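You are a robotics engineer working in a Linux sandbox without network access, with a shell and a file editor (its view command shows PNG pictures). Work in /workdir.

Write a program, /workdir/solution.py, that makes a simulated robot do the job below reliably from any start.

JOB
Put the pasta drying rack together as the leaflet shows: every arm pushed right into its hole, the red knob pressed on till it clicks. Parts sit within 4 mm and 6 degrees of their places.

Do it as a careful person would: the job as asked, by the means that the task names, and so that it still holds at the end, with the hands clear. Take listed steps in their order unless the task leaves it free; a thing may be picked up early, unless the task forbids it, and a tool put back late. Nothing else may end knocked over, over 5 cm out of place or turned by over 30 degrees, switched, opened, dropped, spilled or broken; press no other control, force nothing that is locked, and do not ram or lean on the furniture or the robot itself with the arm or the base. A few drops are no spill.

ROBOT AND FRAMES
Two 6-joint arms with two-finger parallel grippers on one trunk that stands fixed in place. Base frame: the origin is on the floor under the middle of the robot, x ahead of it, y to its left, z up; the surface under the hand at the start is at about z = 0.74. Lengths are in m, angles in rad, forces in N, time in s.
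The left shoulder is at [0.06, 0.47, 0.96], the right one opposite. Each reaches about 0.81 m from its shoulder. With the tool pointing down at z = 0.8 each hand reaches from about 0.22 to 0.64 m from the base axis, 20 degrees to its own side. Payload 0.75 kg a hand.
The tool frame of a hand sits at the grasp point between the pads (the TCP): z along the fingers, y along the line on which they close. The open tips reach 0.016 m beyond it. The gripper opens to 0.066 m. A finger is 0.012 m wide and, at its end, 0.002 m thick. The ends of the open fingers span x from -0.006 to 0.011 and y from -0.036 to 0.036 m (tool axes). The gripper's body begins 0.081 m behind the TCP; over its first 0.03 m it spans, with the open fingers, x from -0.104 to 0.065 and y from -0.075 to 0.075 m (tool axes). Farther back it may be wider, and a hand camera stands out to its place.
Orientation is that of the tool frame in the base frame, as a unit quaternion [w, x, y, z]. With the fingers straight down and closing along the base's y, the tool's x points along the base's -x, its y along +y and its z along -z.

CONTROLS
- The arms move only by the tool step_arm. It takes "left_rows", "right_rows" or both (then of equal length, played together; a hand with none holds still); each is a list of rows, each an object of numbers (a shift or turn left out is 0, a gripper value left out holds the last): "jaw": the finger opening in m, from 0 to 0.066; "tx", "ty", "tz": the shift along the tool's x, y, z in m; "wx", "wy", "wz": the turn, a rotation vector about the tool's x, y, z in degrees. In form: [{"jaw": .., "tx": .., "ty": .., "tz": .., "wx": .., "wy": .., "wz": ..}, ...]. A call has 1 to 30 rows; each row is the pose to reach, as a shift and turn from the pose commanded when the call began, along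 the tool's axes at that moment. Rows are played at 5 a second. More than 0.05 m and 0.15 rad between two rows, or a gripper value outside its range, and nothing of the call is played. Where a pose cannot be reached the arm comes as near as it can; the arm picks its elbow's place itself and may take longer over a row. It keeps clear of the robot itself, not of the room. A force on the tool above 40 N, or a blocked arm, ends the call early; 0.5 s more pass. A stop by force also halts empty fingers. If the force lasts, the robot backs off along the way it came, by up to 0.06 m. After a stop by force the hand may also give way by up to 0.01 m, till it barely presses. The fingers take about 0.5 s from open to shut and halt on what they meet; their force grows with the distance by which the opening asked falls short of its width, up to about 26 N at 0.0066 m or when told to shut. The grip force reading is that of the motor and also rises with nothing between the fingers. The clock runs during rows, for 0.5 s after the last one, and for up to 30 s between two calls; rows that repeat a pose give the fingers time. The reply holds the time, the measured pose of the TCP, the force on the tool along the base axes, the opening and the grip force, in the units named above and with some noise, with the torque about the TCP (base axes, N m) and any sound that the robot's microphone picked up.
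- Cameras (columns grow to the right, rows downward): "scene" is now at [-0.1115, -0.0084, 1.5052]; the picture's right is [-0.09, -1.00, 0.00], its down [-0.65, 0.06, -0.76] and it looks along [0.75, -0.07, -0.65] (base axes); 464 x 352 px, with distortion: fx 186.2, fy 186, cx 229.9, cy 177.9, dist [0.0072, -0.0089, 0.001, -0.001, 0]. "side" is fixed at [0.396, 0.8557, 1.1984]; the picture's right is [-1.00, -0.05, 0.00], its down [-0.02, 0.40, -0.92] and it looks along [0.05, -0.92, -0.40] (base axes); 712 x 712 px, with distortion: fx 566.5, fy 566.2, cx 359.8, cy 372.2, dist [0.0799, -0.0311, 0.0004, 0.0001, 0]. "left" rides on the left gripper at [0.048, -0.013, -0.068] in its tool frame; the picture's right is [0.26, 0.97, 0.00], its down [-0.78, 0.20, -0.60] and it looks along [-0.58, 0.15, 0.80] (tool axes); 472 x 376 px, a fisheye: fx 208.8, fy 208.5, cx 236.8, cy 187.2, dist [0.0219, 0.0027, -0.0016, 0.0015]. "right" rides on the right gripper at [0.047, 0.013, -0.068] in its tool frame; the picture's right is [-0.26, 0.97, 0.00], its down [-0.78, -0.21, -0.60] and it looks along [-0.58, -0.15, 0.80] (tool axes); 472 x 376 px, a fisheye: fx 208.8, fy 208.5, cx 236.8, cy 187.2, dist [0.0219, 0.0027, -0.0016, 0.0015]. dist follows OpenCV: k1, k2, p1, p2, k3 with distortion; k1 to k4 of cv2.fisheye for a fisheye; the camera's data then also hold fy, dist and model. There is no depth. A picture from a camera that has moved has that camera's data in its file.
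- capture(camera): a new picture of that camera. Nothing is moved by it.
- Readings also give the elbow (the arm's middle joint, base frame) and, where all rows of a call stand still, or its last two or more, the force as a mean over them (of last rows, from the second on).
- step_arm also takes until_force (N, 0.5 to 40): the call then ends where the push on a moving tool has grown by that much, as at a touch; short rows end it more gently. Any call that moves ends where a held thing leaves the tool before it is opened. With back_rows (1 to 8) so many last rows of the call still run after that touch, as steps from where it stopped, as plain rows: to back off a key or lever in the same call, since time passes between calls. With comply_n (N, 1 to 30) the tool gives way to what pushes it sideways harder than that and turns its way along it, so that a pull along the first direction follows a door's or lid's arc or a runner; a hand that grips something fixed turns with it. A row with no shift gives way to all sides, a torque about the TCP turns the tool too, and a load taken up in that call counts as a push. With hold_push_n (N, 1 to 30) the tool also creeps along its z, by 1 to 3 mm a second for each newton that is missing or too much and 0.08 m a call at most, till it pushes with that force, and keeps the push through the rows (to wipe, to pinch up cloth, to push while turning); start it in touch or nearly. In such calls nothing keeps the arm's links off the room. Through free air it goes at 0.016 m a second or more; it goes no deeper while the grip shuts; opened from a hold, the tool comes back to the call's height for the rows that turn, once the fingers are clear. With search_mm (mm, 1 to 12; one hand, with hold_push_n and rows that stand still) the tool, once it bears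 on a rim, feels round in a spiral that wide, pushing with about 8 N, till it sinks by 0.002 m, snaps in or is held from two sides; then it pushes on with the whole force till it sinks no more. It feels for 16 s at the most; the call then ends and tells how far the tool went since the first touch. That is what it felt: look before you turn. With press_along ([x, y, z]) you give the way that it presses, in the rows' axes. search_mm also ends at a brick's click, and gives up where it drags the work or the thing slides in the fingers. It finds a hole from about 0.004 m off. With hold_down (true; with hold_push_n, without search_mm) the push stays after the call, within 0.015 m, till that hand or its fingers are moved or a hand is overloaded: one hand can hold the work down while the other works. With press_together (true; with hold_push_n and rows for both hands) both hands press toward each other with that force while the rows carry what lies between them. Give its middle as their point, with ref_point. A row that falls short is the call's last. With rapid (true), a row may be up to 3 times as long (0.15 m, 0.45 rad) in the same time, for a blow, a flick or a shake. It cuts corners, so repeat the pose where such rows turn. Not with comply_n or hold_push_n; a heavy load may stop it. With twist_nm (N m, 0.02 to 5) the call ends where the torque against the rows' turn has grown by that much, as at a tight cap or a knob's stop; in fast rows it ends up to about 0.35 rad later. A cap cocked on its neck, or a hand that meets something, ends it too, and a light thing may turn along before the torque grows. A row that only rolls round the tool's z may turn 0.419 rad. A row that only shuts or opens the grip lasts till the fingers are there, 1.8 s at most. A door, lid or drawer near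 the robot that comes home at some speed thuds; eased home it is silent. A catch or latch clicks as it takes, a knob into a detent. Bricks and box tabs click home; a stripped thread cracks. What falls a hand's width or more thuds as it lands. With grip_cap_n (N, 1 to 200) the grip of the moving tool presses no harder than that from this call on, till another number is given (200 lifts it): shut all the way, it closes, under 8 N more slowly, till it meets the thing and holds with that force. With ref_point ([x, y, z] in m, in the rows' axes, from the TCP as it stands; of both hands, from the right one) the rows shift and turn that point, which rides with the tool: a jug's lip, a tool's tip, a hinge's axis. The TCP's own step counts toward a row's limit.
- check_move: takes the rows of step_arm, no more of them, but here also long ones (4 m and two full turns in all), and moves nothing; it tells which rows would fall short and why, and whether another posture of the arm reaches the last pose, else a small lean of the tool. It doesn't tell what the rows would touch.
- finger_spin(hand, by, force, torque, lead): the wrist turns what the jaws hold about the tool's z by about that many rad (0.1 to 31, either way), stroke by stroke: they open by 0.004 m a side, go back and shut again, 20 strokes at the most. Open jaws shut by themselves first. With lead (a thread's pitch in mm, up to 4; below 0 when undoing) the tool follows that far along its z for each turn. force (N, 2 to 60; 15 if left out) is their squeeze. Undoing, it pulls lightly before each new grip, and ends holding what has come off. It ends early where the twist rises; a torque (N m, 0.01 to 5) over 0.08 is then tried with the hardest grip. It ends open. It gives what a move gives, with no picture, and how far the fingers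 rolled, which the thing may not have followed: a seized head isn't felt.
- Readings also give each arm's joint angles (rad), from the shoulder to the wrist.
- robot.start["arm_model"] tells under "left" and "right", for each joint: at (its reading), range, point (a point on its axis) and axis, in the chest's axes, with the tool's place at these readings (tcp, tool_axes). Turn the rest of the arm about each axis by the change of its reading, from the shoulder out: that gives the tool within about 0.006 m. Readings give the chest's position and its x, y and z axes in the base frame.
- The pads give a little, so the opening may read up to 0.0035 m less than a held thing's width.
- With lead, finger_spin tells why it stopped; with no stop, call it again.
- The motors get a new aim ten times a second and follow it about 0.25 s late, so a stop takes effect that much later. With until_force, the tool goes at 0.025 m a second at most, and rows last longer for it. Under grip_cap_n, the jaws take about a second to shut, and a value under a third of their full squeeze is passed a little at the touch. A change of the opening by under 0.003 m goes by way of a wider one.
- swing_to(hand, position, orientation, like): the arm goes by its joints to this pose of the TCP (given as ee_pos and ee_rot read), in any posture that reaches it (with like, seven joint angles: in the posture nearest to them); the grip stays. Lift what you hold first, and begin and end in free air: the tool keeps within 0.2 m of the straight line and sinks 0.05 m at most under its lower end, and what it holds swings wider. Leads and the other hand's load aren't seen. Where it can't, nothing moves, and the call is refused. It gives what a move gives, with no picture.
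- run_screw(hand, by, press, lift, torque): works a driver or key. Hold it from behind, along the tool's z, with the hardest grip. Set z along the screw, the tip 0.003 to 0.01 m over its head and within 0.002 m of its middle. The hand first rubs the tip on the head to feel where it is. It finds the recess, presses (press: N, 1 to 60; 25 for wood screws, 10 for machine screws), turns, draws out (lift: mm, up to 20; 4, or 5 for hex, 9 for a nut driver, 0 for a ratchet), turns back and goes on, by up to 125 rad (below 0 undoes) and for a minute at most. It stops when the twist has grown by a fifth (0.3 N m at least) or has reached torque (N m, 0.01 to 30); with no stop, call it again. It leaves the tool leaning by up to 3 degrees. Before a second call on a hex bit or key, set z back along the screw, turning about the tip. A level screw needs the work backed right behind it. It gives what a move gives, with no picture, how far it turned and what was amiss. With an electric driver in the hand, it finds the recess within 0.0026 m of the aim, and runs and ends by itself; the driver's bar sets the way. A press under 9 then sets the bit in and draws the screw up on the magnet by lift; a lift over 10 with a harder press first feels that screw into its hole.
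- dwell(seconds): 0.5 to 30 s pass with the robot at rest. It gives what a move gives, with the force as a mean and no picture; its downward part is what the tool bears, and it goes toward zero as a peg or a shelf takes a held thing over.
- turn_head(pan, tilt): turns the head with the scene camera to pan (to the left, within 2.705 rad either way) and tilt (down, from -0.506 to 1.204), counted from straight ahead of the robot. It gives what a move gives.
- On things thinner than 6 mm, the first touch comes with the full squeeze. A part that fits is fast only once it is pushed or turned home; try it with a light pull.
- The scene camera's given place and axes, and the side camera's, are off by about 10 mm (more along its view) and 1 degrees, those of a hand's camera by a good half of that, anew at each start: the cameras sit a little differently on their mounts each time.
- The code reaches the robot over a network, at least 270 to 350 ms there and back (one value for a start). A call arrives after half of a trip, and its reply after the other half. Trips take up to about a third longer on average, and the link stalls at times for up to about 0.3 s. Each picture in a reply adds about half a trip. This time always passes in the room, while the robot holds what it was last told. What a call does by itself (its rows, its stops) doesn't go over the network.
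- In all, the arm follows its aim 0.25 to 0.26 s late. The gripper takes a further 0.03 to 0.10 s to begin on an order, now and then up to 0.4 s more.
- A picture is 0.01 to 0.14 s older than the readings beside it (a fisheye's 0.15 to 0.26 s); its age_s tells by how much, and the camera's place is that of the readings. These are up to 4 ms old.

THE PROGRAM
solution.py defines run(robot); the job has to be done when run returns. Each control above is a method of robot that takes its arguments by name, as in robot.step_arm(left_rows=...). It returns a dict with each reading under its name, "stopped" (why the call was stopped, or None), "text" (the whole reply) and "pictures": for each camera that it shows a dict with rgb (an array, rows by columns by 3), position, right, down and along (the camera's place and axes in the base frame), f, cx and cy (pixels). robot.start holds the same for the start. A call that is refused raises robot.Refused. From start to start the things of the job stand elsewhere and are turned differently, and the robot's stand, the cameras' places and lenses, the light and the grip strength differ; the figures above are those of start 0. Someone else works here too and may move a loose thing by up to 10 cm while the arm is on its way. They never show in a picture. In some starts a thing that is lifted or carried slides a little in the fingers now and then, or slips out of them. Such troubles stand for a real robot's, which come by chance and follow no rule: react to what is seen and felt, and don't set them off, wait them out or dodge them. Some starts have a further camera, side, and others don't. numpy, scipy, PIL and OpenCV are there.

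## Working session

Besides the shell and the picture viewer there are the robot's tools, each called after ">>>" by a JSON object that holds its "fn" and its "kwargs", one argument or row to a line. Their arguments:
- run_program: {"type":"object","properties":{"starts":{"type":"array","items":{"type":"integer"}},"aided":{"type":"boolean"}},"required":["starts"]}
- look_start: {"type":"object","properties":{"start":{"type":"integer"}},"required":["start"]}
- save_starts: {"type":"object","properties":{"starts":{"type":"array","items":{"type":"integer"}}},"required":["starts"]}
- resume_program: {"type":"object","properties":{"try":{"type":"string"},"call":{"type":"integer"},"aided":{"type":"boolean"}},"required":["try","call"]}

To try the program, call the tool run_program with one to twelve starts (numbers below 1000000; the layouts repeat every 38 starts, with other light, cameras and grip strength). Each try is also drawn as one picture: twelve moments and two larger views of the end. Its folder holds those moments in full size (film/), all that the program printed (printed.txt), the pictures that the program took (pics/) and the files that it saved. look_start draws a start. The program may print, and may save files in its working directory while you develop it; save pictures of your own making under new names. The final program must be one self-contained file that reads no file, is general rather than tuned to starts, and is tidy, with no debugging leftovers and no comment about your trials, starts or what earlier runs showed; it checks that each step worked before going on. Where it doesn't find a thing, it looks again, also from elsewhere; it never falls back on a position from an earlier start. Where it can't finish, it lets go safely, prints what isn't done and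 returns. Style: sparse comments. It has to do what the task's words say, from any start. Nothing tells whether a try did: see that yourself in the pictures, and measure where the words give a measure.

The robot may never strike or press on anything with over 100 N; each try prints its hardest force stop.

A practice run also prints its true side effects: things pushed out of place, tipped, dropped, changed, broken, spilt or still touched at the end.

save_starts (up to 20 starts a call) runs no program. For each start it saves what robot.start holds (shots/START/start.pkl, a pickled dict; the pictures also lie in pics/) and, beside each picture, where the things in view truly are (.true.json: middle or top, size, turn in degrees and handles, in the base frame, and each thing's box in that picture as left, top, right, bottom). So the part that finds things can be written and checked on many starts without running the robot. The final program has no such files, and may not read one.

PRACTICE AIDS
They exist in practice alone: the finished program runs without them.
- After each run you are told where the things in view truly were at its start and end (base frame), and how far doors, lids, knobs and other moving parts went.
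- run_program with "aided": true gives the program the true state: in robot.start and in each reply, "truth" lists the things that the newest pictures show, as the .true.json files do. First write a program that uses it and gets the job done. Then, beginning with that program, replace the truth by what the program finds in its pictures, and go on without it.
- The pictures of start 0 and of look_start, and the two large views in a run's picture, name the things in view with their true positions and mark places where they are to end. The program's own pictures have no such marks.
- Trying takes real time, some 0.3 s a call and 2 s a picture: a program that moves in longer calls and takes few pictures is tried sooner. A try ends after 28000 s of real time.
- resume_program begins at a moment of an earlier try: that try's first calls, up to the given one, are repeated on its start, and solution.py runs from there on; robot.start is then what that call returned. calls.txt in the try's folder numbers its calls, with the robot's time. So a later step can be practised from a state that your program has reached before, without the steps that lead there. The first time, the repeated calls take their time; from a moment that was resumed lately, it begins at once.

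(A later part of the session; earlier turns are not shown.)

```bash
cd /workdir && ls && cat build.sh && wc -l src/*.py && cat src/g_job.py
```

```text
__pycache__
build.sh
exp
pics
runs
shots
solution.py
src
start0
tmp
tools
#!/bin/sh
# usage: build.sh [experiment]
if [ -n "$1" ]; then cat src/*.py exp/dev.py exp/$1.py > solution.py; else cat src/*.py > solution.py; fi
python -m py_compile solution.py
   94 src/a_geo.py
  226 src/b_vis.py
  157 src/c_shapes.py
  128 src/c_tones.py
  161 src/d_arm.py
  265 src/e_rig.py
  260 src/f_joint.py
  718 src/g_job.py
   14 src/z_run.py
 2023 total
# ---------------------------------------------------------------- the job

TRIES = 10
MAKESHIFT = 15  # the cost of a grasp that serves only to lay a part down better
HOME = np.array([0.465, 0])
SEAT, CROWN = frame(-Z * TENON_LENGTH), frame(Z * (POST_LENGTH - PEG_LENGTH - PEG_END))
FACING = {"left": 105 * DEG, "right": -105 * DEG}
ALL_ROUND = np.arange(24) * 15 * DEG
FOOT_VIEWS = (0, 55, 0.36), (-45, 50, 0.3), (0, 30, 0.3), (45, 45, 0.3), (20, 70, 0.28)
FROM_ABOVE = [aim(*angles * DEG)
              for angles in lattice(range(0, 360, 15), (47, 58, 72, 88), (-25, 0, 25, 155, 180, 205))]


@dataclass
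class Spot:
    """Where a part seems to be."""
    name: str
    pose: np.ndarray


def cheapest(options):
    return min(options, key=lambda option: option[0])


def grasps(part, pose):
    """Ways to take the part, as cost, the part's pose, and the tool's pose in the part's frame."""
    standing = pose[2, 2] > 0.9
    if part is KNOB and not standing:
        for R in FROM_ABOVE:
            G, slope = frame(R=pose[:3, :3].T @ R), abs(R[2, 1])
            cost = 2 * abs(G[2, 1]) + 3 * slope + 2 * max(G[2, 2] - 0.3, 0) + 10 * (abs(G[2, 1]) > 0.55)
            yield cost, pose, G @ frame(-PAD - Z * (0.005 + 0.02 * slope))
        return
    if part is DOWEL:
        heights, angles = (0.015, 0.005, 0.025), (45, 55, 65)
    elif part is STRAY:
        heights, angles = (0, 0.012, -0.012, 0.024, -0.024), (75, 65, 85, 55)
    elif standing:
        heights, angles = (0.2 if part is POST else 0.001,), (145, 135, 125, 155, 115, 105, 95)
    else:
        heights, angles = (0.15, 0.18, 0.12, 0.225, 0.04), (125, 115, 135, 105, 95, 145, 85, 75, 60, 45)
    back = 0.005 if part is KNOB else 0.003
    ends, roll = ((np.eye(4),), 0) if part in (POST, KNOB) else ((np.eye(4), DOWN), np.pi)
    for end, height, (rank, angle) in itertools.product(ends, heights, enumerate(angles)):
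        T, off = pose @ end, abs(height - heights[0])
        for way in ALL_ROUND if standing else heading(-T[2]) + np.array([0, -15, 15] if part is POST else [0]) * DEG:
            G = frame(Z * height) @ turn(Z * way) @ turn(Y * angle * DEG) @ turn(Z * roll)
            yield 0.1 * rank + 25 * off + MAKESHIFT * (off > 0.05), T, G @ frame(-PAD - Z * back)


def entry(part, H, G):
    return [H @ frame(Z * d) @ inv(part.tip) @ G for d in (-0.055 if part is POST else -0.035, 0, part.depth + 0.012)]


def vantage(target, azimuth, elevation, distance):
    """The tool's pose that shows target just clear of the fingertips."""
    R = aim(azimuth, elevation + 19 * DEG)
    return frame(target - distance * aim(azimuth, elevation)[:, 2], R) @ frame([-0.048, 0, 0.068])


class Job(Rig):
    def __init__(self, robot):
        super().__init__(robot)
        self.skew, self.foot, self.rack, self.count = np.zeros(3), None, None, 0
        self.scene, self.old_streaks, self.pan, self.crowned = None, 0, None, False
        self.spots, self.vacated, self.tried = {}, [], []

    def holder(self):
        return next((arm for arm in self.arms if arm.part), None)

    def park(self, *arms):
        for arm in sorted(arms or self.arms, key=lambda arm: -arm.pose[2, 3]):
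            T = frame(np.array([0.33, -0.44, 1.13]) * arm.flip, aim(0, 55 * DEG))
            if norm(gap(arm.pose, T)[:3]) > 0.03:
                arm.travel(arm.inverse(T)[0][0, 0])

    def prepare(self):
        for arm in self.arms:
            arm.rise()
        self.park()
        for arm in self.arms:
            arm.grip(OPEN)
            if self.tries:
                arm.slide(arm.pose @ turn(X * 0.12 * (self.tries - 4.5)))
            if arm.mount is None and not arm.calibrate():
                raise Trouble(f"the {arm.side} camera doesn't show its fingers")

    # -------------------------------------------------------- looking

    def register(self):
        """Measures the errors of the joints' readings and of the head camera by looking at the foot from many sides."""
        self.skew, sights = np.zeros(3), []
        self.survey()
        posts = [spot.pose[1, 3] for spot in self.spots[POST][:1]]
        for arm in self.arms[::-1] if posts and posts[0] > self.foot[1, 3] else self.arms:
            for azimuth, elevation, distance in FOOT_VIEWS:
                centre = self.foot[:3, 3]
                with suppress(Trouble):
                    self.watch(arm, centre, heading(centre - arm.shoulder) + azimuth * DEG, elevation * DEG, distance)
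                    sights.append((arm, arm.q, inv(arm.forward(arm.q)) @ self.see_foot(arm, True)[1]))
            self.park()
        if min(sum(sight[0] is arm for sight in sights) for arm in self.arms) < 2:
            raise Unseen("the foot wasn't seen often enough")

        def misfit(x):
            foot = frame([x[12], x[13], 0]) @ self.foot @ turn(Z * x[14])
            errors = dict(zip(self.arms, (x[:6], x[6:12])))
            gaps = [gap(foot, arm.forward(q + errors[arm]) @ T) / np.repeat([0.002, 0.012], 3) for arm, q, T in sights]
            return np.concatenate(gaps + [x[:12] / np.tile([0.03, 0.012, 0.015, 0.05, 0.035, 0.035], 2)])

        fit = least_squares(misfit, np.zeros(15), loss="soft_l1", x_scale=0.01)
        if np.abs(fit.fun).max() > 6:
            raise Trouble("the looks at the foot don't agree")
        for arm, error in zip(self.arms, (fit.x[:6], fit.x[6:12])):
            arm.error = arm.error + error
        self.skew += np.r_[fit.x[12:14], 0]

    def overview(self, pan=0):
        if pan != self.pan:
            self.call("turn_head", pan=pan, tilt=0.85)
            self.pan = pan
        view = View(self.picture("scene"))
        view.pose = frame(self.skew) @ view.pose
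        return Overview(view)

    def other_views(self):
        yield from (self.overview(pan) for pan in (0.5, -0.5))
        for arm, x in itertools.product(self.arms, (0.4, 0.65)):
            target = np.array([x, -0.2, TABLE]) * arm.flip
            with suppress(Trouble):
                self.watch(arm, target, heading(target - arm.shoulder), 60 * DEG, 0.38)
                scene = Overview(arm.look())
                self.park()
                yield scene

    def seek(self, name):
        """Places of a thing that haven't failed twice, looking from elsewhere if the head shows none."""
        for scene in itertools.chain([self.scene], self.other_views()):
            found = [T for T in scene.find(name, self.known()) if self.failures(T) < 2]
            if found:
                return found
        self.tried.clear()
        raise Unseen(f"no {name} was found")

    def survey(self):
        """Finds where everything is, roughly, from the head camera."""
        self.park()
        self.scene = self.overview()
        self.slabs = [(T, (0.155, 0.095)) for T in self.scene.boards]
        self.bodies = {f"rails {k}": placed(T, RAILS) for k, T in enumerate(self.scene.boards)}
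        if self.rack is not None:
            self.note_rack(self.rack)
        for part, used in ((POST, self.rack is not None), (DOWEL, self.count == len(HOLES)), (KNOB, self.crowned)):
            held = part is not DOWEL and any(arm.part is part for arm in self.arms)
            self.note_spots(part, [] if used or held else self.scene.find(part.name, NOTHING))
        if self.missing():
            self.scene.old_streaks = self.old_streaks
        else:
            self.old_streaks = cv2.dilate(self.scene.streaks, np.ones((3, 3)))
        self.note_spots(STRAY, self.scene.strays(self.known()) if self.missing() else [])
        self.foot = self.seek("foot")[0]
        self.slabs.insert(0, (self.foot, (FOOT_HALF, FOOT_HALF)))
        if self.rack is not None and norm(self.foot[:2, 3] - self.rack[:2, 3]) > 0.02:
            self.note_rack(frame(np.r_[self.foot[:2, 3], self.rack[2, 3]], self.rack[:3, :3]))

    def note_spots(self, part, poses):
        self.spots[part] = [Spot(f"{part.name} {k}", T) for k, T in enumerate(poses)]
        wide = part.balls + [0, 0, 0, 0.008 * (part is KNOB)]
        for spot in self.spots[part][:len(HOLES) if part is DOWEL else 1]:
            self.bodies[spot.name] = placed(spot.pose, wide)

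    def known(self):
        return np.vstack([NOTHING] + [balls + [0, 0, 0, 0.01 * (name == "rack")]
                                      for name, balls in self.bodies.items() if not name.startswith("stray")])

    def missing(self):
        """Whether an arm is neither in the rack, nor in a rest, nor in a hand."""
        return self.rack is not None and self.count + len(self.spots[DOWEL]) + bool(self.holder()) < len(HOLES)

    def promising(self, part):
        return any(self.failures(spot.pose) < 2 for spot in self.spots[part])

    def candidates(self, part):
        if not self.promising(part):
            self.note_spots(part, self.seek(part.name))
        return self.spots[part]

    def failures(self, T):
        return sum(norm(T[:3, 3] - p) < 0.025 for p in self.tried)

    def correct(self, shift, near, radius):
        """Moves the things round near by the error that a closer look has shown."""
        for name, balls in self.bodies.items():
            if name != "rack" and norm(balls[:, :3].mean(0) - near) < radius:
                self.bodies[name] = balls + np.r_[shift, 0]
        self.slabs = [(frame(shift * (norm(T[:3, 3] - near) < radius)) @ T, half) for T, half in self.slabs]

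    def note_rack(self, T):
        self.rack = T
        arms = [placed(H, rod(Z * 0.005, -Z * 0.117, 0.007)) for H in HOLES[:self.count]]
        knob = [placed(CROWN, KNOB.balls)] * self.crowned
        self.bodies["rack"] = placed(T, np.vstack([POST.balls] + arms + knob))

    def rack_shape(self, eye):
        return rack_shape(eye, self.count)

    def see_rack(self, arm, yaw=0.06):
        view = arm.look()
        T = view.search(self.rack_shape, self.rack, view.doubt(self.rack, 0.01, yaw)).pose
        fit = locate(view, self.rack_shape, *view.whirl(self.rack_shape, T, 6), "rack")
        self.note_rack(view.upright(fit.pose, FOOT_TOP - TENON_LENGTH))
        return fit.pose

    def see_site(self, arm):
        seen = self.see_rack(arm)
        return self.rack, seen

    def recognise(self, view, part, T):
        if part is POST:
            lying = T[2, 2] < 0.9
            cov = view.doubt(T, 0.02) + spread(0, [0.08, 0.08, 0], Z * 0.12) * lying
            T = locate(view, plain_post_shape, T, cov, "post", True).pose
            ways = [T, T @ frame(Z * (POST_LENGTH + TENON_LENGTH)) @ DOWN] if lying else [T]
            best = max((view.whirl(post_shape, T) for T in ways), key=lambda way: view.refine(post_shape, *way).score)
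            return locate(view, post_shape, *best, "post").pose
        if part is KNOB:
            ball = view.search(knob_shape, T, view.doubt(T, 0.012, 0.05) + spread(0.003, 0)).pose
            return respun(locate(view, knob_shape, *view.tumble(knob_shape, ball), "knob").pose, T)
        cov = view.doubt(T, 0.012, 0.05) + spread([0.008, 0.008, 0.015], [0.08, 0.08, 0]) * (part is STRAY)
        return respun(locate(view, part.loose_shape, T, cov, part.name, True).pose, T)

    def watch(self, arm, target, azimuth, elevation, distance, keep_off=NOTHING):
        """Takes the camera as near to the wanted view of target as it can get with room to spare."""
        tilts = [e for e in np.arange(-30, 41, 10) * DEG if e >= 0 or elevation + e > 28 * DEG]
        changes = lattice(np.arange(-60, 61, 10) * DEG, tilts, distance * np.array([0, 0.14, 0.28]))
        poses = [[vantage(target, azimuth + a, elevation + e, distance + d)] for a, e, d in changes]
        q, ease = (np.concatenate(x) for x in zip(arm.ease(poses, 0), arm.ease(poses, 1)))
        q, cost = q[ease > 0.04, 0], (np.tile(np.abs(changes) @ [1, 1.2, 8], 2) - ease)[ease > 0.04]
        self.bodies["other hand"] = keep_off
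        try:
            room = self.room(arm, q, OPEN, ignore=("other arm",)) if len(q) else np.zeros(0)
            if not (room > 0.012).any():
                raise Trouble(f"the {arm.side} hand has nowhere to look from")
            cost += 60 * (0.03 - room).clip(0) + 100 * (room <= 0.012) + 0.04 * np.abs(q - arm.q).sum(1)
        finally:
            del self.bodies["other hand"]
        if arm.elbow_room(q[cost.argmin()]) < 0.04:
            self.park(self.other(arm))
        arm.travel(q[cost.argmin()], OPEN)

    # -------------------------------------------------------- taking and leaving

    def entries(self, arm, part, G, holes):
        """For each way into a hole: its cost, and the postures along it."""
        q, ease = arm.ease([entry(part, H, G) for _, H in holes])
        # Gripped steeply, a dowel shows its own hand too little of the post at the low holes.
        blind = (part is DOWEL and holes[0][1][2, 3] < 0.89) * 4 * max(0.68 - G[2, 2], 0)
        cost = np.array([cost for cost, _ in holes]) + blind - 3 * ease + 0.15 * np.abs(q[:, 1, 3])
        return cost + 100 * (ease < 0.04) + 100 * awkward(part, G), q

    def plan(self, arm, part, spot, holes):
        """The best grasp that the arm can reach and bring to a hole: cost, part's pose, grasp, posture before it."""
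        options = list(grasps(part, spot.pose))
        q, ease = arm.ease([[T @ G @ frame(-Z * 0.04), T @ G, frame(Z * 0.05) @ T @ G] for _, T, G in options])
        best, fallen = (100, None, None, None), part is POST and spot.pose[2, 2] < 0.9
        variety = np.random.default_rng(self.tries).random(len(options)) * 0.4 * (self.tries > 1)
        for k in np.flatnonzero(ease > 0.04):
            cost, T, G = options[k]
            cost += 0.15 * abs(q[k, 1, 3]) - 3 * ease[k] + variety[k]
            if holes:
                limit = 5 if part is KNOB else MAKESHIFT if fallen else 200
                cost += min(self.entries(arm, part, G, holes)[0].min(), limit)
            if cost < best[0]:
                room = self.room(arm, q[k], part.jaw, ignore=(spot.name, "other arm")).min()
                off_rack = spacing(arm.body(q[k], part.jaw), self.bodies.get("rack", NOTHING)).min()
                cost += 60 * max(0.004 - room, 0) + 100 * (room < -0.012) + 10 * max(0.04 - off_rack, 0)
                best = cheapest([best, (cost, T, G, q[k, 0])])
        return best

    def close_on(self, arm, part, shape, T, G):
        """Homes in on the part from a little way off, and grips it."""
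        for far in (True, False):
            view = arm.look()
            pose = locate(view, shape, T, view.doubt(T, 0.002), part.name, far).pose
            T = pose if part is POST else respun(pose, T)
< truncated lines 313-451 >
...oot[:3, 3] - self.foot[:3, 3]
            self.skew = self.skew + shift
            self.correct(shift, foot[:3, 3], np.inf)
        self.foot = foot
        return foot, fit.pose

    def work_place(self):
        """The place for the foot that suits both arms best, with a clear way to it and room to turn."""
        start = self.foot[:3, 3]
        places = lattice(np.arange(0.38, 0.6, 0.01), np.arange(-0.14, 0.15, 0.01), [FOOT_TOP])
        ways = start + (places - start)[:, None] * np.linspace(0.3, 1, 8)[:, None]
        room = {f"board {k}": norm((np.abs(apply(inv(T), ways)[..., :2]) - half).clip(0), axis=2)
                for k, (T, half) in enumerate(self.slabs[1:])}
        room.update({name: norm(ways[..., None, :2] - balls[:, :2], axis=3).min(2) - 0.02
                     for name, balls in self.bodies.items() if name != "rack"})
        cost = norm((places[:, :2] - HOME) * [1.5, 1], axis=1)
        cost += 10 * (0.126 - np.min([*room.values(), np.ones(ways.shape[:2])], 0)).clip(0).max(1)
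        lasting = [r[:, -1] for name, r in room.items() if not name.startswith("post")]
        return places[np.argmin(cost + 0.5 * (0.17 - np.min([*lasting, np.ones(len(places))], 0)).clip(0))]

    def astray(self):
        return (self.work_place() - self.rack[:3, 3]) * [1, 1, 0]

    def place_foot(self):
        """Slides the foot until the head sees it where both hands can work at it."""
        self.survey()
        for _ in range(3):
            shift = self.work_place() - self.foot[:3, 3]
            if self.holder() or norm(shift) < 0.04:
                return
            self.draw_foot(shift)
            self.survey()

    def draw_foot(self, shift):
        """Slides the foot by the fingertips in its socket, if a hand has room for that and finds it still in place."""
        choices, socket = [], self.foot[:3, 3] - Z * 0.009
        for arm, pitch, swerve in itertools.product(self.arms, (75, 65, 55, 48, 42), (0, -25, 25, -50, 50)):
            # Fingers that reach far steepen on the way back, so that the wrist stays bent.
            way, pitches = heading(socket - arm.shoulder) + swerve * DEG, np.linspace(pitch, max(pitch, 65), 5) * DEG
            track = [frame(socket + (shift + unit(shift) * 0.008) * t, aim(way, pitches[min(k, 4)]))
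                     @ frame([-PAD[0], 0, -0.016]) for k, t in enumerate(np.linspace(0, 1, 9))]
            q, ease = arm.ease([[frame(Z * 0.06) @ track[0], *track, frame(Z * 0.05) @ track[-1]]])
            room = spacing(arm.body(q[0], 0), self.known()).min()
            cost = 0.01 * (abs(swerve) - pitch) + 0.3 * (pitch < 50) - 2 * ease[0] + 40 * max(0.04 - room, 0)
            choices.append((cost + 100 * (ease[0] < 0.03 or room < 0.015), arm, q[0, 0], inv(self.foot) @ track))
        cost, arm, q, track = cheapest(choices)
        if cost > 50:
            return
        arm.travel(q, OPEN)
        track = self.see_foot(arm)[1] @ track
        if norm((self.foot[:3, 3] - socket)[:2]) > 0.02 or arm.trace(track, arm.q) is None:
            return
        arm.grip(0)
        arm.slide(frame(Z * 0.02) @ track[0])
        arm.settle(frame(Z * 0.018) @ track[0], 0.002)
        arm.slide(track[0], step=0.005, free=False)
        arm.slide(*track[1:], step=0.006, free=False)
        arm.slide(frame(-unit(shift) * 0.003) @ arm.pose, frame(Z * 0.05) @ arm.pose, free=False)
        arm.grip(OPEN)

    def sockets(self):
        """The four ways the post fits the foot; those that face the first hole to a hand cost least."""
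        return [(0.4 * min(abs(wrap(heading(T[:, 0]) - way)) for way in FACING.values()), T @ DOWN)
                for T in (self.foot @ Q for Q in QUARTERS)]

    def set_post(self):
        self.place_foot()
        arm = self.holder() or self.fetch_any(POST, self.sockets())
        watcher, site, seen, hole = self.bring(arm, self.sockets, self.see_foot, 100 * DEG, 35 * DEG, 0.165)
        joint = Joint(arm, watcher, foot_shape, site, seen, hole)
        if not joint.drive(joint.enter()):
            joint.back_off(0.03)
            raise Trouble("the post wouldn't go right in")
        self.let_go(arm, POST)
        self.bodies["post"] = placed(site @ hole @ DOWN @ SEAT, POST.balls)
        seat = joint.last @ hole @ DOWN @ SEAT
        x = gap(seat, locate(watcher.look(), self.rack_shape, seat, spread(0.005, 0.04), "post", True).pose)
        if abs(x[2]) > 0.004 or norm(x[:2]) > 0.007:
            raise Trouble("the post isn't down in the foot")
        self.note_rack(site @ hole @ DOWN @ SEAT)

    def turn_rack(self, angle):
        """Turns the rack by the top of its post, as far as one stroke allows, and walks it toward its place."""
        options, tracks, height = [], [], 0.231 if self.count > 6 else 0.224
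        pitches = (50, 40, 60) if self.count else (50, 40, 60, 30)  # flat reaches farthest, but needs a bare post
        for share, (rank, pitch), way in itertools.product((1, 0.7, 0.5, 0.3, 0.15), enumerate(pitches), ALL_ROUND):
            G = turn(Z * way) @ frame([-0.004, 0, height], aim(0, pitch * DEG)) @ frame(-PAD)
            stroke = angle * share + np.sign(angle) * 5 * DEG
            track = [self.rack @ turn(Z * a) @ G for a in np.linspace(0, stroke, 9)]
            tracks.append([frame(Z * 0.02) @ track[0] @ frame(-Z * 0.06)] + track + [track[-1] @ frame(-Z * 0.05)])
            options.append((2 * (1 - share) + 0.1 * rank, G, stroke))
        choices = []
        for arm in (arm for arm in self.arms if not arm.part):
            q, ease = arm.ease(tracks)
            choices += [(options[k][0] - 2 * ease[k] + 0.1 * np.abs(q[k, :, 3]).max(), arm, q[k, 0], *options[k][1:])
                        for k in np.flatnonzero(ease > 0.1)]
        if not choices:
            raise Trouble("the rack is out of reach")
        _, arm, q, G, stroke = cheapest(choices)
        arm.travel(q, OPEN)
        T = self.see_rack(arm)
        arm.slide(T @ G @ frame(-Z * 0.035))
        self.close_on(arm, POST, self.rack_shape, T, G)
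        start, centre, astray = arm.pose, (arm.pose @ inv(G))[:3, 3], self.astray()
        shift = unit(astray) * min(norm(astray), 0.012 * abs(stroke))

        def pose(t, rise):
            return frame(centre + shift * t + Z * rise) @ turn(Z * stroke * t) @ frame(-centre) @ start

        # Rising as it turns, the tenon takes weight off the foot; else the post would slip between the pads.
        rise, eased = 0.002 + min(0.008 * abs(stroke), 0.01), 1 - 3 * DEG / abs(stroke)
        try:
            arm.slide(*[pose(t, 0.002 + (rise - 0.002) * t) for t in np.linspace(0, 1, 25)],
                      *[pose(eased, rise * t) for t in (1, 0.5, 0, 0)], free=False)
        finally:
            made = rotvec(arm.pose @ inv(start))[2]
            followed = np.sign(made) * max(abs(made) - 3 * DEG, 0)
            self.note_rack(frame(shift * made / stroke) @ self.rack @ turn(Z * followed))
            self.let_go(arm, POST)
        self.see_rack(arm, 0.12)

    def needed_turn(self, arm, i):
        """How far to turn the rack so that the arm can work at hole i."""
        G = inv(arm.held) if arm.part else next(grasps(DOWEL, frame(R=aim(0, 0))))[2]
        off = wrap(FACING[arm.side] - heading(-(self.rack @ HOLES[i])[:, 2]))
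        angles = np.r_[0, off + np.arange(-40, 41, 5) * DEG]
        ease = arm.ease([entry(DOWEL, self.rack @ turn(Z * a) @ HOLES[i], G) for a in angles])[1]
        if abs(off) < 28 * DEG and ease[0] > 0.1:
            return 0
        near = np.minimum(np.minimum(ease[1:-2], ease[2:-1]), ease[3:])
        angle = angles[2:-1][np.argmax(near - 0.25 * np.abs(angles[2:-1] - off))]
        return angle if abs(angle) > 8 * DEG else 0

    def face(self, arm, i):
        for k in range(10):
            angle = self.needed_turn(arm, i)
            if not angle and (arm.part or k > 4 or norm(self.astray() * [1.5, 1, 0]) < 0.06):
                return
            self.turn_rack(angle or np.pi / 2)
            self.park()
        raise Trouble("the rack wouldn't turn")

    def bores(self, i):
        return [(0, self.rack @ HOLES[i])]

    def fetch_dowel(self, i):
        options, spots = [], self.candidates(DOWEL)
        for arm in self.arms:
            angle = self.needed_turn(arm, i)
            holes = [(0, self.rack @ turn(Z * angle) @ HOLES[i])]
            for spot in spots:
                cost = self.plan(arm, DOWEL, spot, holes)[0] + abs(angle) + 3 * self.failures(spot.pose)
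                options.append((cost, arm, spot))
        cost, arm, spot = cheapest(options)
        if cost > 50:
            self.tried += [spot.pose[:3, 3] for spot in spots]
            raise Trouble("no loose arm is within reach")
        self.face(arm, i)
        self.fetch(arm, DOWEL, spot, self.bores(i))
        return arm

    def insert_dowel(self, i):
        arm = self.holder() or self.fetch_dowel(i)
        if awkward(arm.part, inv(arm.held)):
            raise Stuck("the arm sits badly in the fingers")
        if self.entries(arm, DOWEL, inv(arm.held), self.bores(i))[0][0] > 50 or self.tries > 1:
            self.face(arm, i)
        watcher, site, seen, hole = self.bring(arm, partial(self.bores, i), self.see_site, 80 * DEG, 8 * DEG, 0.15)
        joint = Joint(arm, watcher, partial(rack_shape, count=i), site, seen, hole)
        joint.stroke(joint.enter())
        self.count = i + 1
        self.note_rack(self.rack)
        self.let_go(arm, DOWEL)

    def gauge(self, arm, i):
        """How deep arm i sits in its hole, and its pose."""
        view = arm.look()
        H = locate(view, self.rack_shape, self.rack, view.doubt(self.rack, 0.008, 0.06), "rack", True).pose @ HOLES[i]
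        cov = spread([0.0015, 0.0015, 0.008], [0.05, 0.02, 0.01], Z * 0.06)
        T = locate(view, DOWEL.sunk_shape, H @ frame(Z * (0.022 - DOWEL_HALF)), cov, f"arm {i + 1}", True).pose
        return apply(inv(H) @ T, Z * DOWEL_HALF)[2], respun(T, H)

    def seat_dowel(self, i):
        """Measures arm i from where it can be gripped, and strokes it on while it stands proud."""
        T, options = self.rack @ HOLES[i] @ frame(Z * (HOLE_DEPTH - DOWEL_HALF)), []
        for arm, angle in itertools.product(self.arms, (45, 55, 65)):
            G = turn(Y * angle * DEG) @ turn(Z * np.pi) @ frame(-PAD)
            back = 0.05 + 0.01 * (self.tries % 3)
            q, ease = arm.ease([[T @ G @ frame(-Z * back), T @ G, T @ frame(Z * 0.015) @ G]])
            options.append((norm(q[0, 0] - arm.q) + 0.05 * angle + 100 * (ease[0] < 0.02), arm, G, q[0, 0]))
        cost, arm, G, q = cheapest(options)
        if cost > 50:
            raise Trouble(f"arm {i + 1} is out of reach")
        arm.travel(q, DOWEL.jaw)
        for aside in (0, 0.001, -0.001):
            depth, T = self.gauge(arm, i)
            if depth > 0.0271 - 0.0003 * min(self.tries, 5):
                return
            T = T @ frame(Y * aside)
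            arm.slide(T @ G @ frame(-Z * 0.015))
            arm.settle(T @ G)
            arm.grip(DOWEL.width + 0.007)
            arm.grip(0, 1)
            with suppress(Trouble):
                arm.nudge(*np.outer(np.linspace(0.002, HOLE_DEPTH + 0.014 - depth, 9), T[:3, 2]))
            self.let_go(arm, DOWEL)
        raise Trouble(f"arm {i + 1} wouldn't go right in")

    def set_dowel(self, i):
        self.survey()
        worth_seeking = self.promising(STRAY) or (not self.promising(DOWEL) and self.tries % 2)
        if self.missing() and not self.holder() and worth_seeking:
            self.put_back(self.fetch_any(STRAY, []))
            self.survey()
        if self.count == i or len(self.spots[DOWEL]) > 7 - i:
            self.count = i
            self.insert_dowel(i)
        self.seat_dowel(i)

    def crowns(self):
        return [(0, self.rack @ frame(Z * POST_LENGTH) @ turn(Z * a) @ DOWN) for a in ALL_ROUND]

    def press_knob(self):
        arm = self.holder() or self.fetch_any(KNOB, self.crowns())
        watcher, site, seen, hole = self.bring(arm, self.crowns, self.see_site, 105 * DEG, 15 * DEG, 0.145)
        joint = Joint(arm, watcher, self.rack_shape, site, seen, hole)
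        joint.enter()
        if not joint.press():
            raise Trouble("the knob didn't click")
        self.crowned = True
        self.note_rack(self.rack)
        self.let_go(arm, KNOB)
        return watcher

    def set_knob(self):
        self.survey()
        if self.crowned:
            watcher = self.arms[self.tries % 2]
            top = apply(self.rack, Z * POST_LENGTH)
            self.watch(watcher, top, heading(top - watcher.shoulder), 20 * DEG, 0.16)
        else:
            watcher = self.press_knob()
        view = watcher.look()
        crown = locate(view, self.rack_shape, self.rack, view.doubt(self.rack, 0.01, 0.06), "rack", True).pose @ CROWN
        knob = locate(view, KNOB.sunk_shape, crown, spread([0.001, 0.001, 0.004], 0.03), "knob on the post", True).pose
        if gap(crown, knob)[2] > 0.005:
            raise Trouble("the knob stands proud")

    # -------------------------------------------------------- carrying on after trouble

    def withdraw(self, arm):
        """Takes a hand that is close to something a little way up or back, whichever gives more room."""
        poses = [frame(Z * up) @ arm.pose @ frame(-Z * back)
                 for up, back in ((0, 0), (0.03, 0.03), (0, 0.04), (0.04, 0))]
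        ways = [(T, arm.trace([T], arm.q)) for T in poses]
        rooms = [(min(self.room(arm, q, arm.width, arm.load)[0], 0.03), T) for T, q in ways if q is not None]
        T = max(rooms, key=lambda option: option[0], default=(0, poses[0]))[1]
        if T is not poses[0]:
            arm.slide(T)

    def recover(self, trouble):
        for arm in self.arms:
            if arm.part and arm.width < arm.part.width - 0.007:
                arm.part = None
            with suppress(Trouble):
                if not arm.part:
                    arm.grip(max(arm.width, DOWEL.jaw))
                self.withdraw(arm)
        if self.holder() and (isinstance(trouble, Stuck) or self.tries == 3):
            with suppress(Trouble):
                self.put_back(self.holder())
        if self.tries == 4:
            self.tried.clear()

    def attempt(self, step):
        for self.tries in range(TRIES):
            try:
                return step()
            except (Trouble, ValueError) as trouble:
                self.recover(trouble)
                if self.tries == TRIES - 1:
                    raise Trouble(trouble)

    def stand_clear(self):
        if self.holder():
            self.put_back(self.holder())
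        self.park()

    def agenda(self):
        steps = {"readying the hands": self.prepare, "finding the foot": self.register,
                 "placing the foot": self.place_foot, "fitting the post": self.set_post}
        steps.update({f"fitting arm {i + 1}": partial(self.set_dowel, i) for i in range(len(HOLES))})
        return {**steps, "pressing on the knob": self.set_knob}
```

```bash
cd /workdir && cat src/e_rig.py && cat src/z_run.py && cat exp/dev.py
```

```text
# ---------------------------------------------------------------- driving the robot

OPEN = 0.066


class Trouble(Exception):
    """A step didn't work."""


class Unseen(Trouble):
    """A thing wasn't where it was looked for."""


class Stuck(Trouble):
    """The held part has to be put down and taken anew."""


def friction_band(chain, q):
    """How far each joint rests from its command after a move up, and after a move down."""
    elbow, wrist, T = chain.links(q)
    way = unit(wrist - chain.shoulder - np.outer(wrist[:, 2] - chain.shoulder[2], Z))
    e, w, t = (((p - chain.shoulder) * way).sum(1) for p in (elbow, wrist, T[:, :3, 3]))
    a, b = (e + w + t)[:, None] / 3, ((w + t) / 2 - e)[:, None]
    up = np.array([-2.9, -0.4, -4, -2.6, -3, -2.3]) + a * [0, 14, 0, 0, 0, 0] + b * [0, 0, 19, 0, 0, 0]
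    down = np.array([2.7, 0.5, 3.3, 0.7, 4, 1]) + a * [0, 85, 0, 0, 0, 0] + b * [0, 0, 39, 0, 0, 0]
    return up / 1000, down / 1000


def straight(A, B, step=0.01):
    x = gap(A, B)
    n = int(max(norm(x[:3]) / step, norm(x[3:]) / (5 * step))) + 1
    return [A @ twist(x * (k + 1) / n) for k in range(n)]


class Arm(Chain):
    """Poses and postures have the readings' error taken out; only command and orders are in the robot's terms."""

    def __init__(self, rig, side):
        super().__init__(side)
        self.rig, self.side = rig, side
        self.error, self.bias = np.zeros(6), np.zeros(6)
        self.command = self.pose
        self.mount = self.camera_fix = None
        self.part = self.held = self.origin = None

    def reading(self, name):
        return self.rig.state[f"{self.side}_{name}"]

    @property
    def q(self):
        return np.delete(self.reading("joint angles"), 2) + self.error

    @property
    def correction(self):
        return self.forward(self.q) @ inv(self.forward(self.q - self.error))

    @property
    def pose(self):
        R = Rotation.from_quat(np.roll(self.reading("ee_rot"), -1)).as_matrix()
        return self.correction @ frame(self.reading("ee_pos"), R)

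    @property
    def width(self):
        return self.reading("width")

    @property
    def load(self):
        return placed(self.held, self.part.balls) if self.part else NOTHING

    def balls(self):
        return self.body(self.q, self.width, self.load)[0]

    def play(self, poses, jaw=None, **options):
        rows = []
        for T in poses:
            rows += straight(rows[-1] if rows else self.command, T, 0.028)
        for k in range(0, len(rows), 30):
            shifts = [gap(self.command, T) * np.repeat([1, 1 / DEG], 3) for T in rows[k:k + 30]]
            shifts = [dict(zip(("tx", "ty", "tz", "wx", "wy", "wz"), x.tolist())) for x in shifts]
            shifts = shifts if jaw is None else [dict(x, jaw=jaw) for x in shifts]
            reply = self.rig.call("step_arm", **{self.side + "_rows": shifts}, **options)
            self.command = rows[k:k + 30][-1]
            if reply["stopped"]:
                self.resync()
                raise Trouble(f"the {self.side} arm was stopped: {reply['stopped']}")

    def lead(self, path, before):
        """The commands that bring the joints to the postures of path in spite of friction and sag."""
        way = np.clip(np.diff(path, axis=0, prepend=before[None]) / 0.001, -1, 1)
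        up, down = friction_band(self, path)
        return path - (up + down) / 2 - way * (up - down) / 2 - self.bias - self.error

    def exact_q(self):
        path = self.trace([self.pose], self.q)
        return self.q if path is None else path[0]

    def learn(self, q):
        miss = self.exact_q() - q
        if np.abs(miss).max() < 0.1:
            self.bias = np.clip(self.bias + 0.6 * np.clip(miss, -0.02, 0.02), -0.04, 0.04)

    def swing(self, q):
        order = self.lead(q[None], self.q)[0]
        T = self.forward(order)
        reply = self.rig.call("swing_to", hand=self.side, position=T[:3, 3].tolist(),
                              orientation=np.roll(Rotation.from_matrix(T[:3, :3]).as_quat(), 1).tolist(),
                              like=np.insert(order, 2, 0).tolist())
        self.command = T
        return reply

    def resync(self):
        try:
            self.swing(self.q)
        except Trouble:
            self.command = inv(self.correction) @ self.pose

    def slide(self, *poses, step=0.01, free=True, **options):
        """Straight from where the hand is through the poses; free: nothing is touched at the end."""
        line_up = [self.pose]
        for T in poses:
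            line_up += straight(line_up[-1], T, step)
        path = self.trace(line_up[1:], self.q)
        if path is None:
            raise Trouble(f"the {self.side} arm can't reach")
        self.play(self.forward(self.lead(path, self.exact_q())), **options)
        if free:
            self.learn(path[-1])

    def settle(self, T, tolerance=0.001, tries=4):
        for _ in range(tries):
            x = gap(self.pose, T)
            if norm(x[:3]) < tolerance and norm(x[3:]) < 15 * tolerance:
                break
            self.slide(T)

    def touch(self, T):
        """Goes toward T as far as the fingertips can."""
        with suppress(Trouble):
            self.slide(T, step=0.004, free=False, until_force=12)

    def glide(self, q, **options):
        self.play(self.forward(self.lead(steps(self.q, q), self.q)), **options)

    def rise(self, height=1.1):
        """Lifts the hand by the shoulder, which takes it straight up at first."""
        path = self.q - np.outer(np.arange(0, 1, 0.02), np.eye(6)[1])
        self.glide(path[np.argmax(self.forward(path)[:, 2, 3] > height)])

    def nudge(self, *shifts, **options):
        """Small moves on from the present command, with the slack of joints that turn back taken up first."""
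        q = self.exact_q()
        path, order = self.trace([frame(shift) @ self.pose for shift in shifts], q), self.trace([self.command], q)
        if path is None or order is None:
            raise Trouble(f"the {self.side} arm can't reach")
        orders, order = [], order[0]
        for before, goal in zip([q, *path], path):
            way = np.sign(goal - before) * (np.abs(goal - before) > 0.0015)
            order = order + goal - before
            order = order + way * (way * (self.lead(goal[None], before)[0] - order) - 0.004).clip(0)
            orders.append(order)
        self.play(self.forward(np.array(orders)), **options)

    def stages(self, a, b):
        """Splits a joint move so that the tool runs nearly straight in each part."""
        tips = self.forward(np.linspace(a, b, 9))[:, :3, 3]
        if norm(tips - np.linspace(tips[0], tips[-1], 9), axis=1).max() < 0.035 and np.abs(b - a).max() < 2:
            return [b]
        return self.stages(a, (a + b) / 2) + self.stages((a + b) / 2, b)

    def elbow_room(self, q, width=OPEN):
        return spacing(self.body(q, width, self.load), self.rig.other(self).balls()).min()

    def sweep(self, q):
        """One joint move. With the post on an outstretched arm it goes slowly, or its inertia would read as a blow."""
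        reply = None
        if self.part is not POST or min(self.q[2], q[2]) > 1.25:
            with suppress(Trouble):
                reply = self.swing(q)
        if reply is None:
            self.glide(q)
        if reply and reply["stopped"] or np.abs(self.q - q).max() > 0.25:
            self.resync()
            raise Trouble(f"the {self.side} arm was stopped on its way")

    def travel(self, goal, jaw=None):
        width = max(self.width, jaw or 0)
        route = find_path(self, self.q, goal, lambda q: self.rig.room(self, q, width, self.load))
        if route is None or self.elbow_room(goal, width) < -0.003:
            raise Trouble(f"no clear way for the {self.side} arm")
        for a, b in zip(route, route[1:]):
            for q in self.stages(a, b):
                self.sweep(q)
        self.learn(goal)
        if jaw is not None and abs(jaw - self.width) > 0.002:
            self.grip(jaw)

    def grip(self, jaw, force=200):
        self.play([self.command] * 2, min(jaw, OPEN), grip_cap_n=force)

    def clasp(self, width, gently):
        """Shuts with full force; gently at first, where a jolt could topple something."""
        self.grip(width + 0.007)
        if gently:
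            self.grip(0, 4)
        before = self.reading("grasp_force")
        self.grip(0)
        if gently and self.reading("grasp_force") < before + 3:
            self.grip(width + 0.004)
            self.grip(0)

    def look(self):
        view = View(self.rig.picture(self.side))
        view.pose = self.correction @ view.pose @ self.camera_fix
        view.tool = view.pose @ inv(self.mount)
        return view.without(finger_hulls(view.tool, self.width))

    def calibrate(self):
        """Finds how the camera truly sits on the hand from the outline of the open fingers."""
        view = View(self.rig.picture(self.side))
        fit = view.search(fingers_shape(self.width), self.pose, spread(0.006, 0.008, view.eye(self.pose)), 4000)
        if fit.share < 0.65:
            return False
        self.mount = inv(fit.pose) @ view.pose
        self.camera_fix = inv(view.pose) @ self.pose @ self.mount
        return True


class Rig:
    def __init__(self, robot):
        self.robot, self.state = robot, robot.start
        self.left, self.right = Arm(self, "left"), Arm(self, "right")
        self.arms = self.left, self.right
        self.bodies, self.slabs, self.snaps, self.tries = {}, [], 0, 0

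    def call(self, name, **arguments):
        try:
            reply = getattr(self.robot, name)(**arguments)
        except self.robot.Refused as refusal:
            raise Trouble(f"{name} was refused: {refusal}")
        self.snaps += any(word in str(reply.get("heard")) for word in ("snap", "click"))
        if "left_ee_pos" in reply:
            self.state = reply
        return reply

    def picture(self, camera):
        return self.call("capture", camera=camera)["pictures"][camera]

    def other(self, arm):
        return self.left if arm is self.right else self.right

    def room(self, arm, q, width, load=NOTHING, ignore=()):
        """How clear the arm is of the table, the things and the other arm in each posture."""
        bodies = arm.body(q, width, load)
        things = [balls for name, balls in self.bodies.items() if name not in ignore]
        things += [] if "other arm" in ignore else [self.other(arm).balls()]
        x, z, r = bodies[..., 0], bodies[..., 2], bodies[..., 3]
        room = np.minimum(spacing(bodies, np.vstack(things + [NOTHING])), z - r - TABLE)
        for T, half in self.slabs:
            P = apply(inv(T), bodies[..., :3])
            outside = np.dstack([np.abs(P[..., :2]) - half, P[..., 2]])
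            room = np.minimum(room, norm(outside.clip(0), axis=2) - r)
        trunk = np.maximum(x - 0.17, z - 0.92) - r
        return np.minimum(room, trunk).min(1)


def run(robot):
    job = Job(robot)
    agenda = job.agenda()
    try:
        for name in list(agenda):
            job.attempt(agenda[name])
            del agenda[name]
        print("The rack is put together.")
    except Trouble as trouble:
        print(f"Stopped because {trouble}. Not done: {', '.join(agenda)}.")
    try:
        job.attempt(job.stand_clear)
    except Trouble as trouble:
        print(f"The hands aren't clear because {trouble}.")
import pickle,time,traceback,sys
np.set_printoptions(precision=4, suppress=True, linewidth=200)
class _Log:
    n=0; f=open('log.pkl','wb')
    def append(s,x): pickle.dump(x,s.f); s.f.flush(); s.n+=1
    def __len__(s): return s.n
SPENT={}; LOG=_Log(); NOTES=[]; DEV=open('dev.txt','w'); T0=time.time(); ROB=[None]; JOB=[None]
def say(*a): print('%4d'%(len(LOG)-1),*a,file=DEV,flush=True)
class Logged:
    def __init__(s,r):
        s._r=r; s.start=r.start; s.Refused=r.Refused; LOG.append(('start',{},r.start)); s.truth=r.start.get('truth') or []; ROB[0]=s; s.known={}; s.watch()
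    def watch(s):
        for n in ('rack foot','rack post','top knob'):
            for t in s.thing(n):
                c=np.array(t['centre'])
                if n in s.known and norm(c-s.known[n])>0.02 and c[2]<0.88 and (n!='top knob' or c[2]<.78): say('MOVED',n,s.known[n],c,t['tilt'])
                s.known[n]=c
    def __getattr__(s,n):
        f=getattr(s._r,n)
        def g(**k):
            t0=time.time()
            try: o=f(**k); SPENT[n]=SPENT.get(n,0)+time.time()-t0
            except s.Refused as e: say("REFUSED",n,e); raise
            LOG.append((n,k,o))
            if o.get('pictures') and 'truth' in o: s.truth=o['truth']; s.watch()
            ex=[l for l in o['text'].split('\n') if not l.startswith(('t:','left_','right_','chest','head','taken','left joints allow','right joints allow','every row','stops so far'))]
            if ex: say('NOTE',n,ex)
            return o
        return g
    def thing(s,n): return [t for t in s.truth if t['name']==n]
def mm(x): return (np.asarray(x)*np.repeat([1000,1/DEG],3)[:len(x)]).round(1)
def tr(n):
    return [(t['centre'],t['yaw'],t['tilt']) for t in ROB[0].thing(n) if n!='drying arm' or t['centre'][2]>.8]
def true_depths():
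    r=ROB[0]; p=r.thing('rack post'); f=r.known.get('rack foot')
    if not p or f is None: return None
    c=np.array(p[0]['centre']); out={}
    for t in r.thing('drying arm'):
        d=np.array(t['centre'])
        if d[2]>.83:
            ax=c+(c-f)*[1,1,0]*(d[2]-c[2])/0.105; i=int(round((d[2]-0.8505)/0.01662)); out[i]=round(1000*(0.095-norm((d-ax)[:2])),1)
    return dict(sorted((k,float(v)) for k,v in out.items()))
def hook(cls,name,after=None,before=None):
    f=getattr(cls,name) if cls else globals()[name]
    def g(*a,**k):
        if before: before(*a,**k)
        o=f(*a,**k)
        if after: after(o,*a,**k)
        return o
    setattr(cls,name,g) if cls else globals().__setitem__(name,g)
_vi=View.__init__
def _init(s,*a,**k): _vi(s,*a,**k); s.call=len(LOG)-1
View.__init__=_init
def keep(view,shape,fit,tag): NOTES.append(dict(call=view.call,tag=tag,share=fit.share,T=fit.pose,cam=view.pose,uv=np.float32(view.project(apply(fit.pose,shape(view.eye(fit.pose))[:,:3])))))
_loc=locate
def locate(view,shape,T,cov,what,wide=False,others=()):
    fit=view.search(shape,T,cov) if wide else view.follow(shape,T,cov)
    for o in others:
      if fit.share<0.72:
        f2=view.search(shape,*o)
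        if f2.score>fit.score+3 and f2.share>fit.share+.16: say('   wider',what,'%.2f %.2f'%(fit.share,f2.share),'%.1f %.1f'%(fit.score,f2.score),mm(gap(T,f2.pose)),mm(gap(T,fit.pose))); fit=f2
    keep(view,shape,fit,what); NOTES[-1].update(prior=T,cov=cov,free=np.packbits(view.free>0.5))
    if wide or fit.share<0.6 or fit.surprise>6: say('   see',what,'%.2f %.0f'%(fit.share,fit.surprise),mm(gap(T,fit.pose)))
    class V:
        search=follow=staticmethod(lambda *a:fit)
    return _loc(V,shape,T,cov,what,wide)
hook(Joint,'compare',lambda o,s,v,a,b:say('     cmp %.2f %.2f'%(a.share,b.share),mm(gap(np.eye(4),o[0])),'sd',mm(np.sqrt(np.diag(o[1])))[:5],'read',mm(gap(np.eye(4),s.offset()))[:5]))
hook(Joint,'progress',lambda o,s:say('   progress',mm(np.array([o[0][2],o[1]])),mm(o[0][:2]),'%.0fN'%s.arm.reading('grasp_force'),true_depths() if s.part is DOWEL else tr({POST:'rack post',KNOB:'top knob'}[s.part]),[t[2] for t in tr('rack post')]))
hook(Joint,'creep',lambda o,s,*a:say('      creep',mm(s.offset()[:3,3])))
hook(Job,'survey',lambda o,s:say('SURVEY t=%d real=%d'%(s.state['t'],time.time()-T0),'foot',s.foot[:2,3],tr('rack foot'),{p.name:len(v) for p,v in s.spots.items()},true_depths()))
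hook(Job,'close_on',lambda o,s,arm,part,*a:say('  gripped',arm.side,part.name,arm.width,mm(gap(a[-1],inv(o)))))
hook(Job,'turn_rack',lambda o,s,a:say('  turned',s.rack[:2,3],'%.0f'%(heading(s.rack[:,0])/DEG),tr('rack post'),tr('rack foot')),lambda s,a:say('TURN %.0f'%(a/DEG),'%.0f'%(heading(s.rack[:,0])/DEG),tr('rack post')))
hook(Job,'register',lambda o,s:say('  errors',[(a.error/DEG).round(1) for a in s.arms],s.skew))
hook(Job,'work_place',lambda o,s:say('  place',o[:2],s.foot[:2,3]))
hook(Job,'see_foot',lambda o,s,*a:say('    foot',o[0][:2,3],'%.0f'%(heading(o[0][:,0])/DEG),tr('rack foot')))
_ls=least_squares
def least_squares(*a,**k):
    f=_ls(*a,**k); say('  misfit max %.1f rms %.2f'%(np.abs(f.fun).max(),np.sqrt((f.fun**2).mean()))); return f
def _g(o,s,arm,i): say('  gauge',i,'%.1f'%(1000*o[0]),true_depths())
hook(Job,'gauge',_g)
hook(Job,'seek',lambda o,s,n:(n!='foot' or s.pan) and say('  seek',n,len(o)))
hook(Job,'recognise',lambda o,s,v,p,T:p is KNOB and say('  knob seen',o[:3,3],'tilt %.0f head %.0f'%(np.arccos(o[2,2])/DEG,heading(o[:,2])/DEG),tr('top knob')))
hook(Joint,'press',lambda o,s:say('  pressed',o,tr('top knob')))
def loose(): return [(t['name'][-4:],t['centre'],t['yaw']) for t in ROB[0].truth if t['name'] in('drying arm','rack post') and t['centre'][2]<.8 and not .7685<t['centre'][2]<.7715]
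hook(Job,'put_back',lambda o,s,a:say('PUT BACK'))
hook(Job,'survey',lambda o,s:(s.spots[STRAY] or loose()) and say('  STRAYS',[(x.pose[:2,3].round(3).tolist(),round(heading(x.pose[:,2])/DEG)) for x in s.spots[STRAY]],loose()))
hook(Job,'recover',None,lambda s,t:(say('TROUBLE',repr(sys.exc_info()[1]),[(f.name,f.lineno) for f in traceback.extract_tb(sys.exc_info()[2])][1:])))
def _a(s,step):
    JOB[0]=s; name=getattr(step,'func',step).__name__; a=getattr(step,'args',()); say('STEP',name,a)
    st={k:v for k,v in s.__dict__.items() if k in KEEP}; st['arms']=[{k:v for k,v in arm.__dict__.items() if k in('command','bias','error','mount','camera_fix')} for arm in s.arms]
    STATES[len(LOG)-1]=pickle.dumps((name,a,st))
STATES={}; KEEP=('skew','foot','rack','count','tried','pan')
hook(Job,'attempt',None,_a)
main=run
def run(robot):
    try: main(Logged(robot))
    except Exception: say(traceback.format_exc()); print('CRASH',repr(sys.exc_info()[1]))
    finally:
        say('END real=%d'%(time.time()-T0),{k:int(v) for k,v in SPENT.items()}); pickle.dump(NOTES,open('notes.pkl','wb')); pickle.dump(STATES,open('states.pkl','wb'))
```

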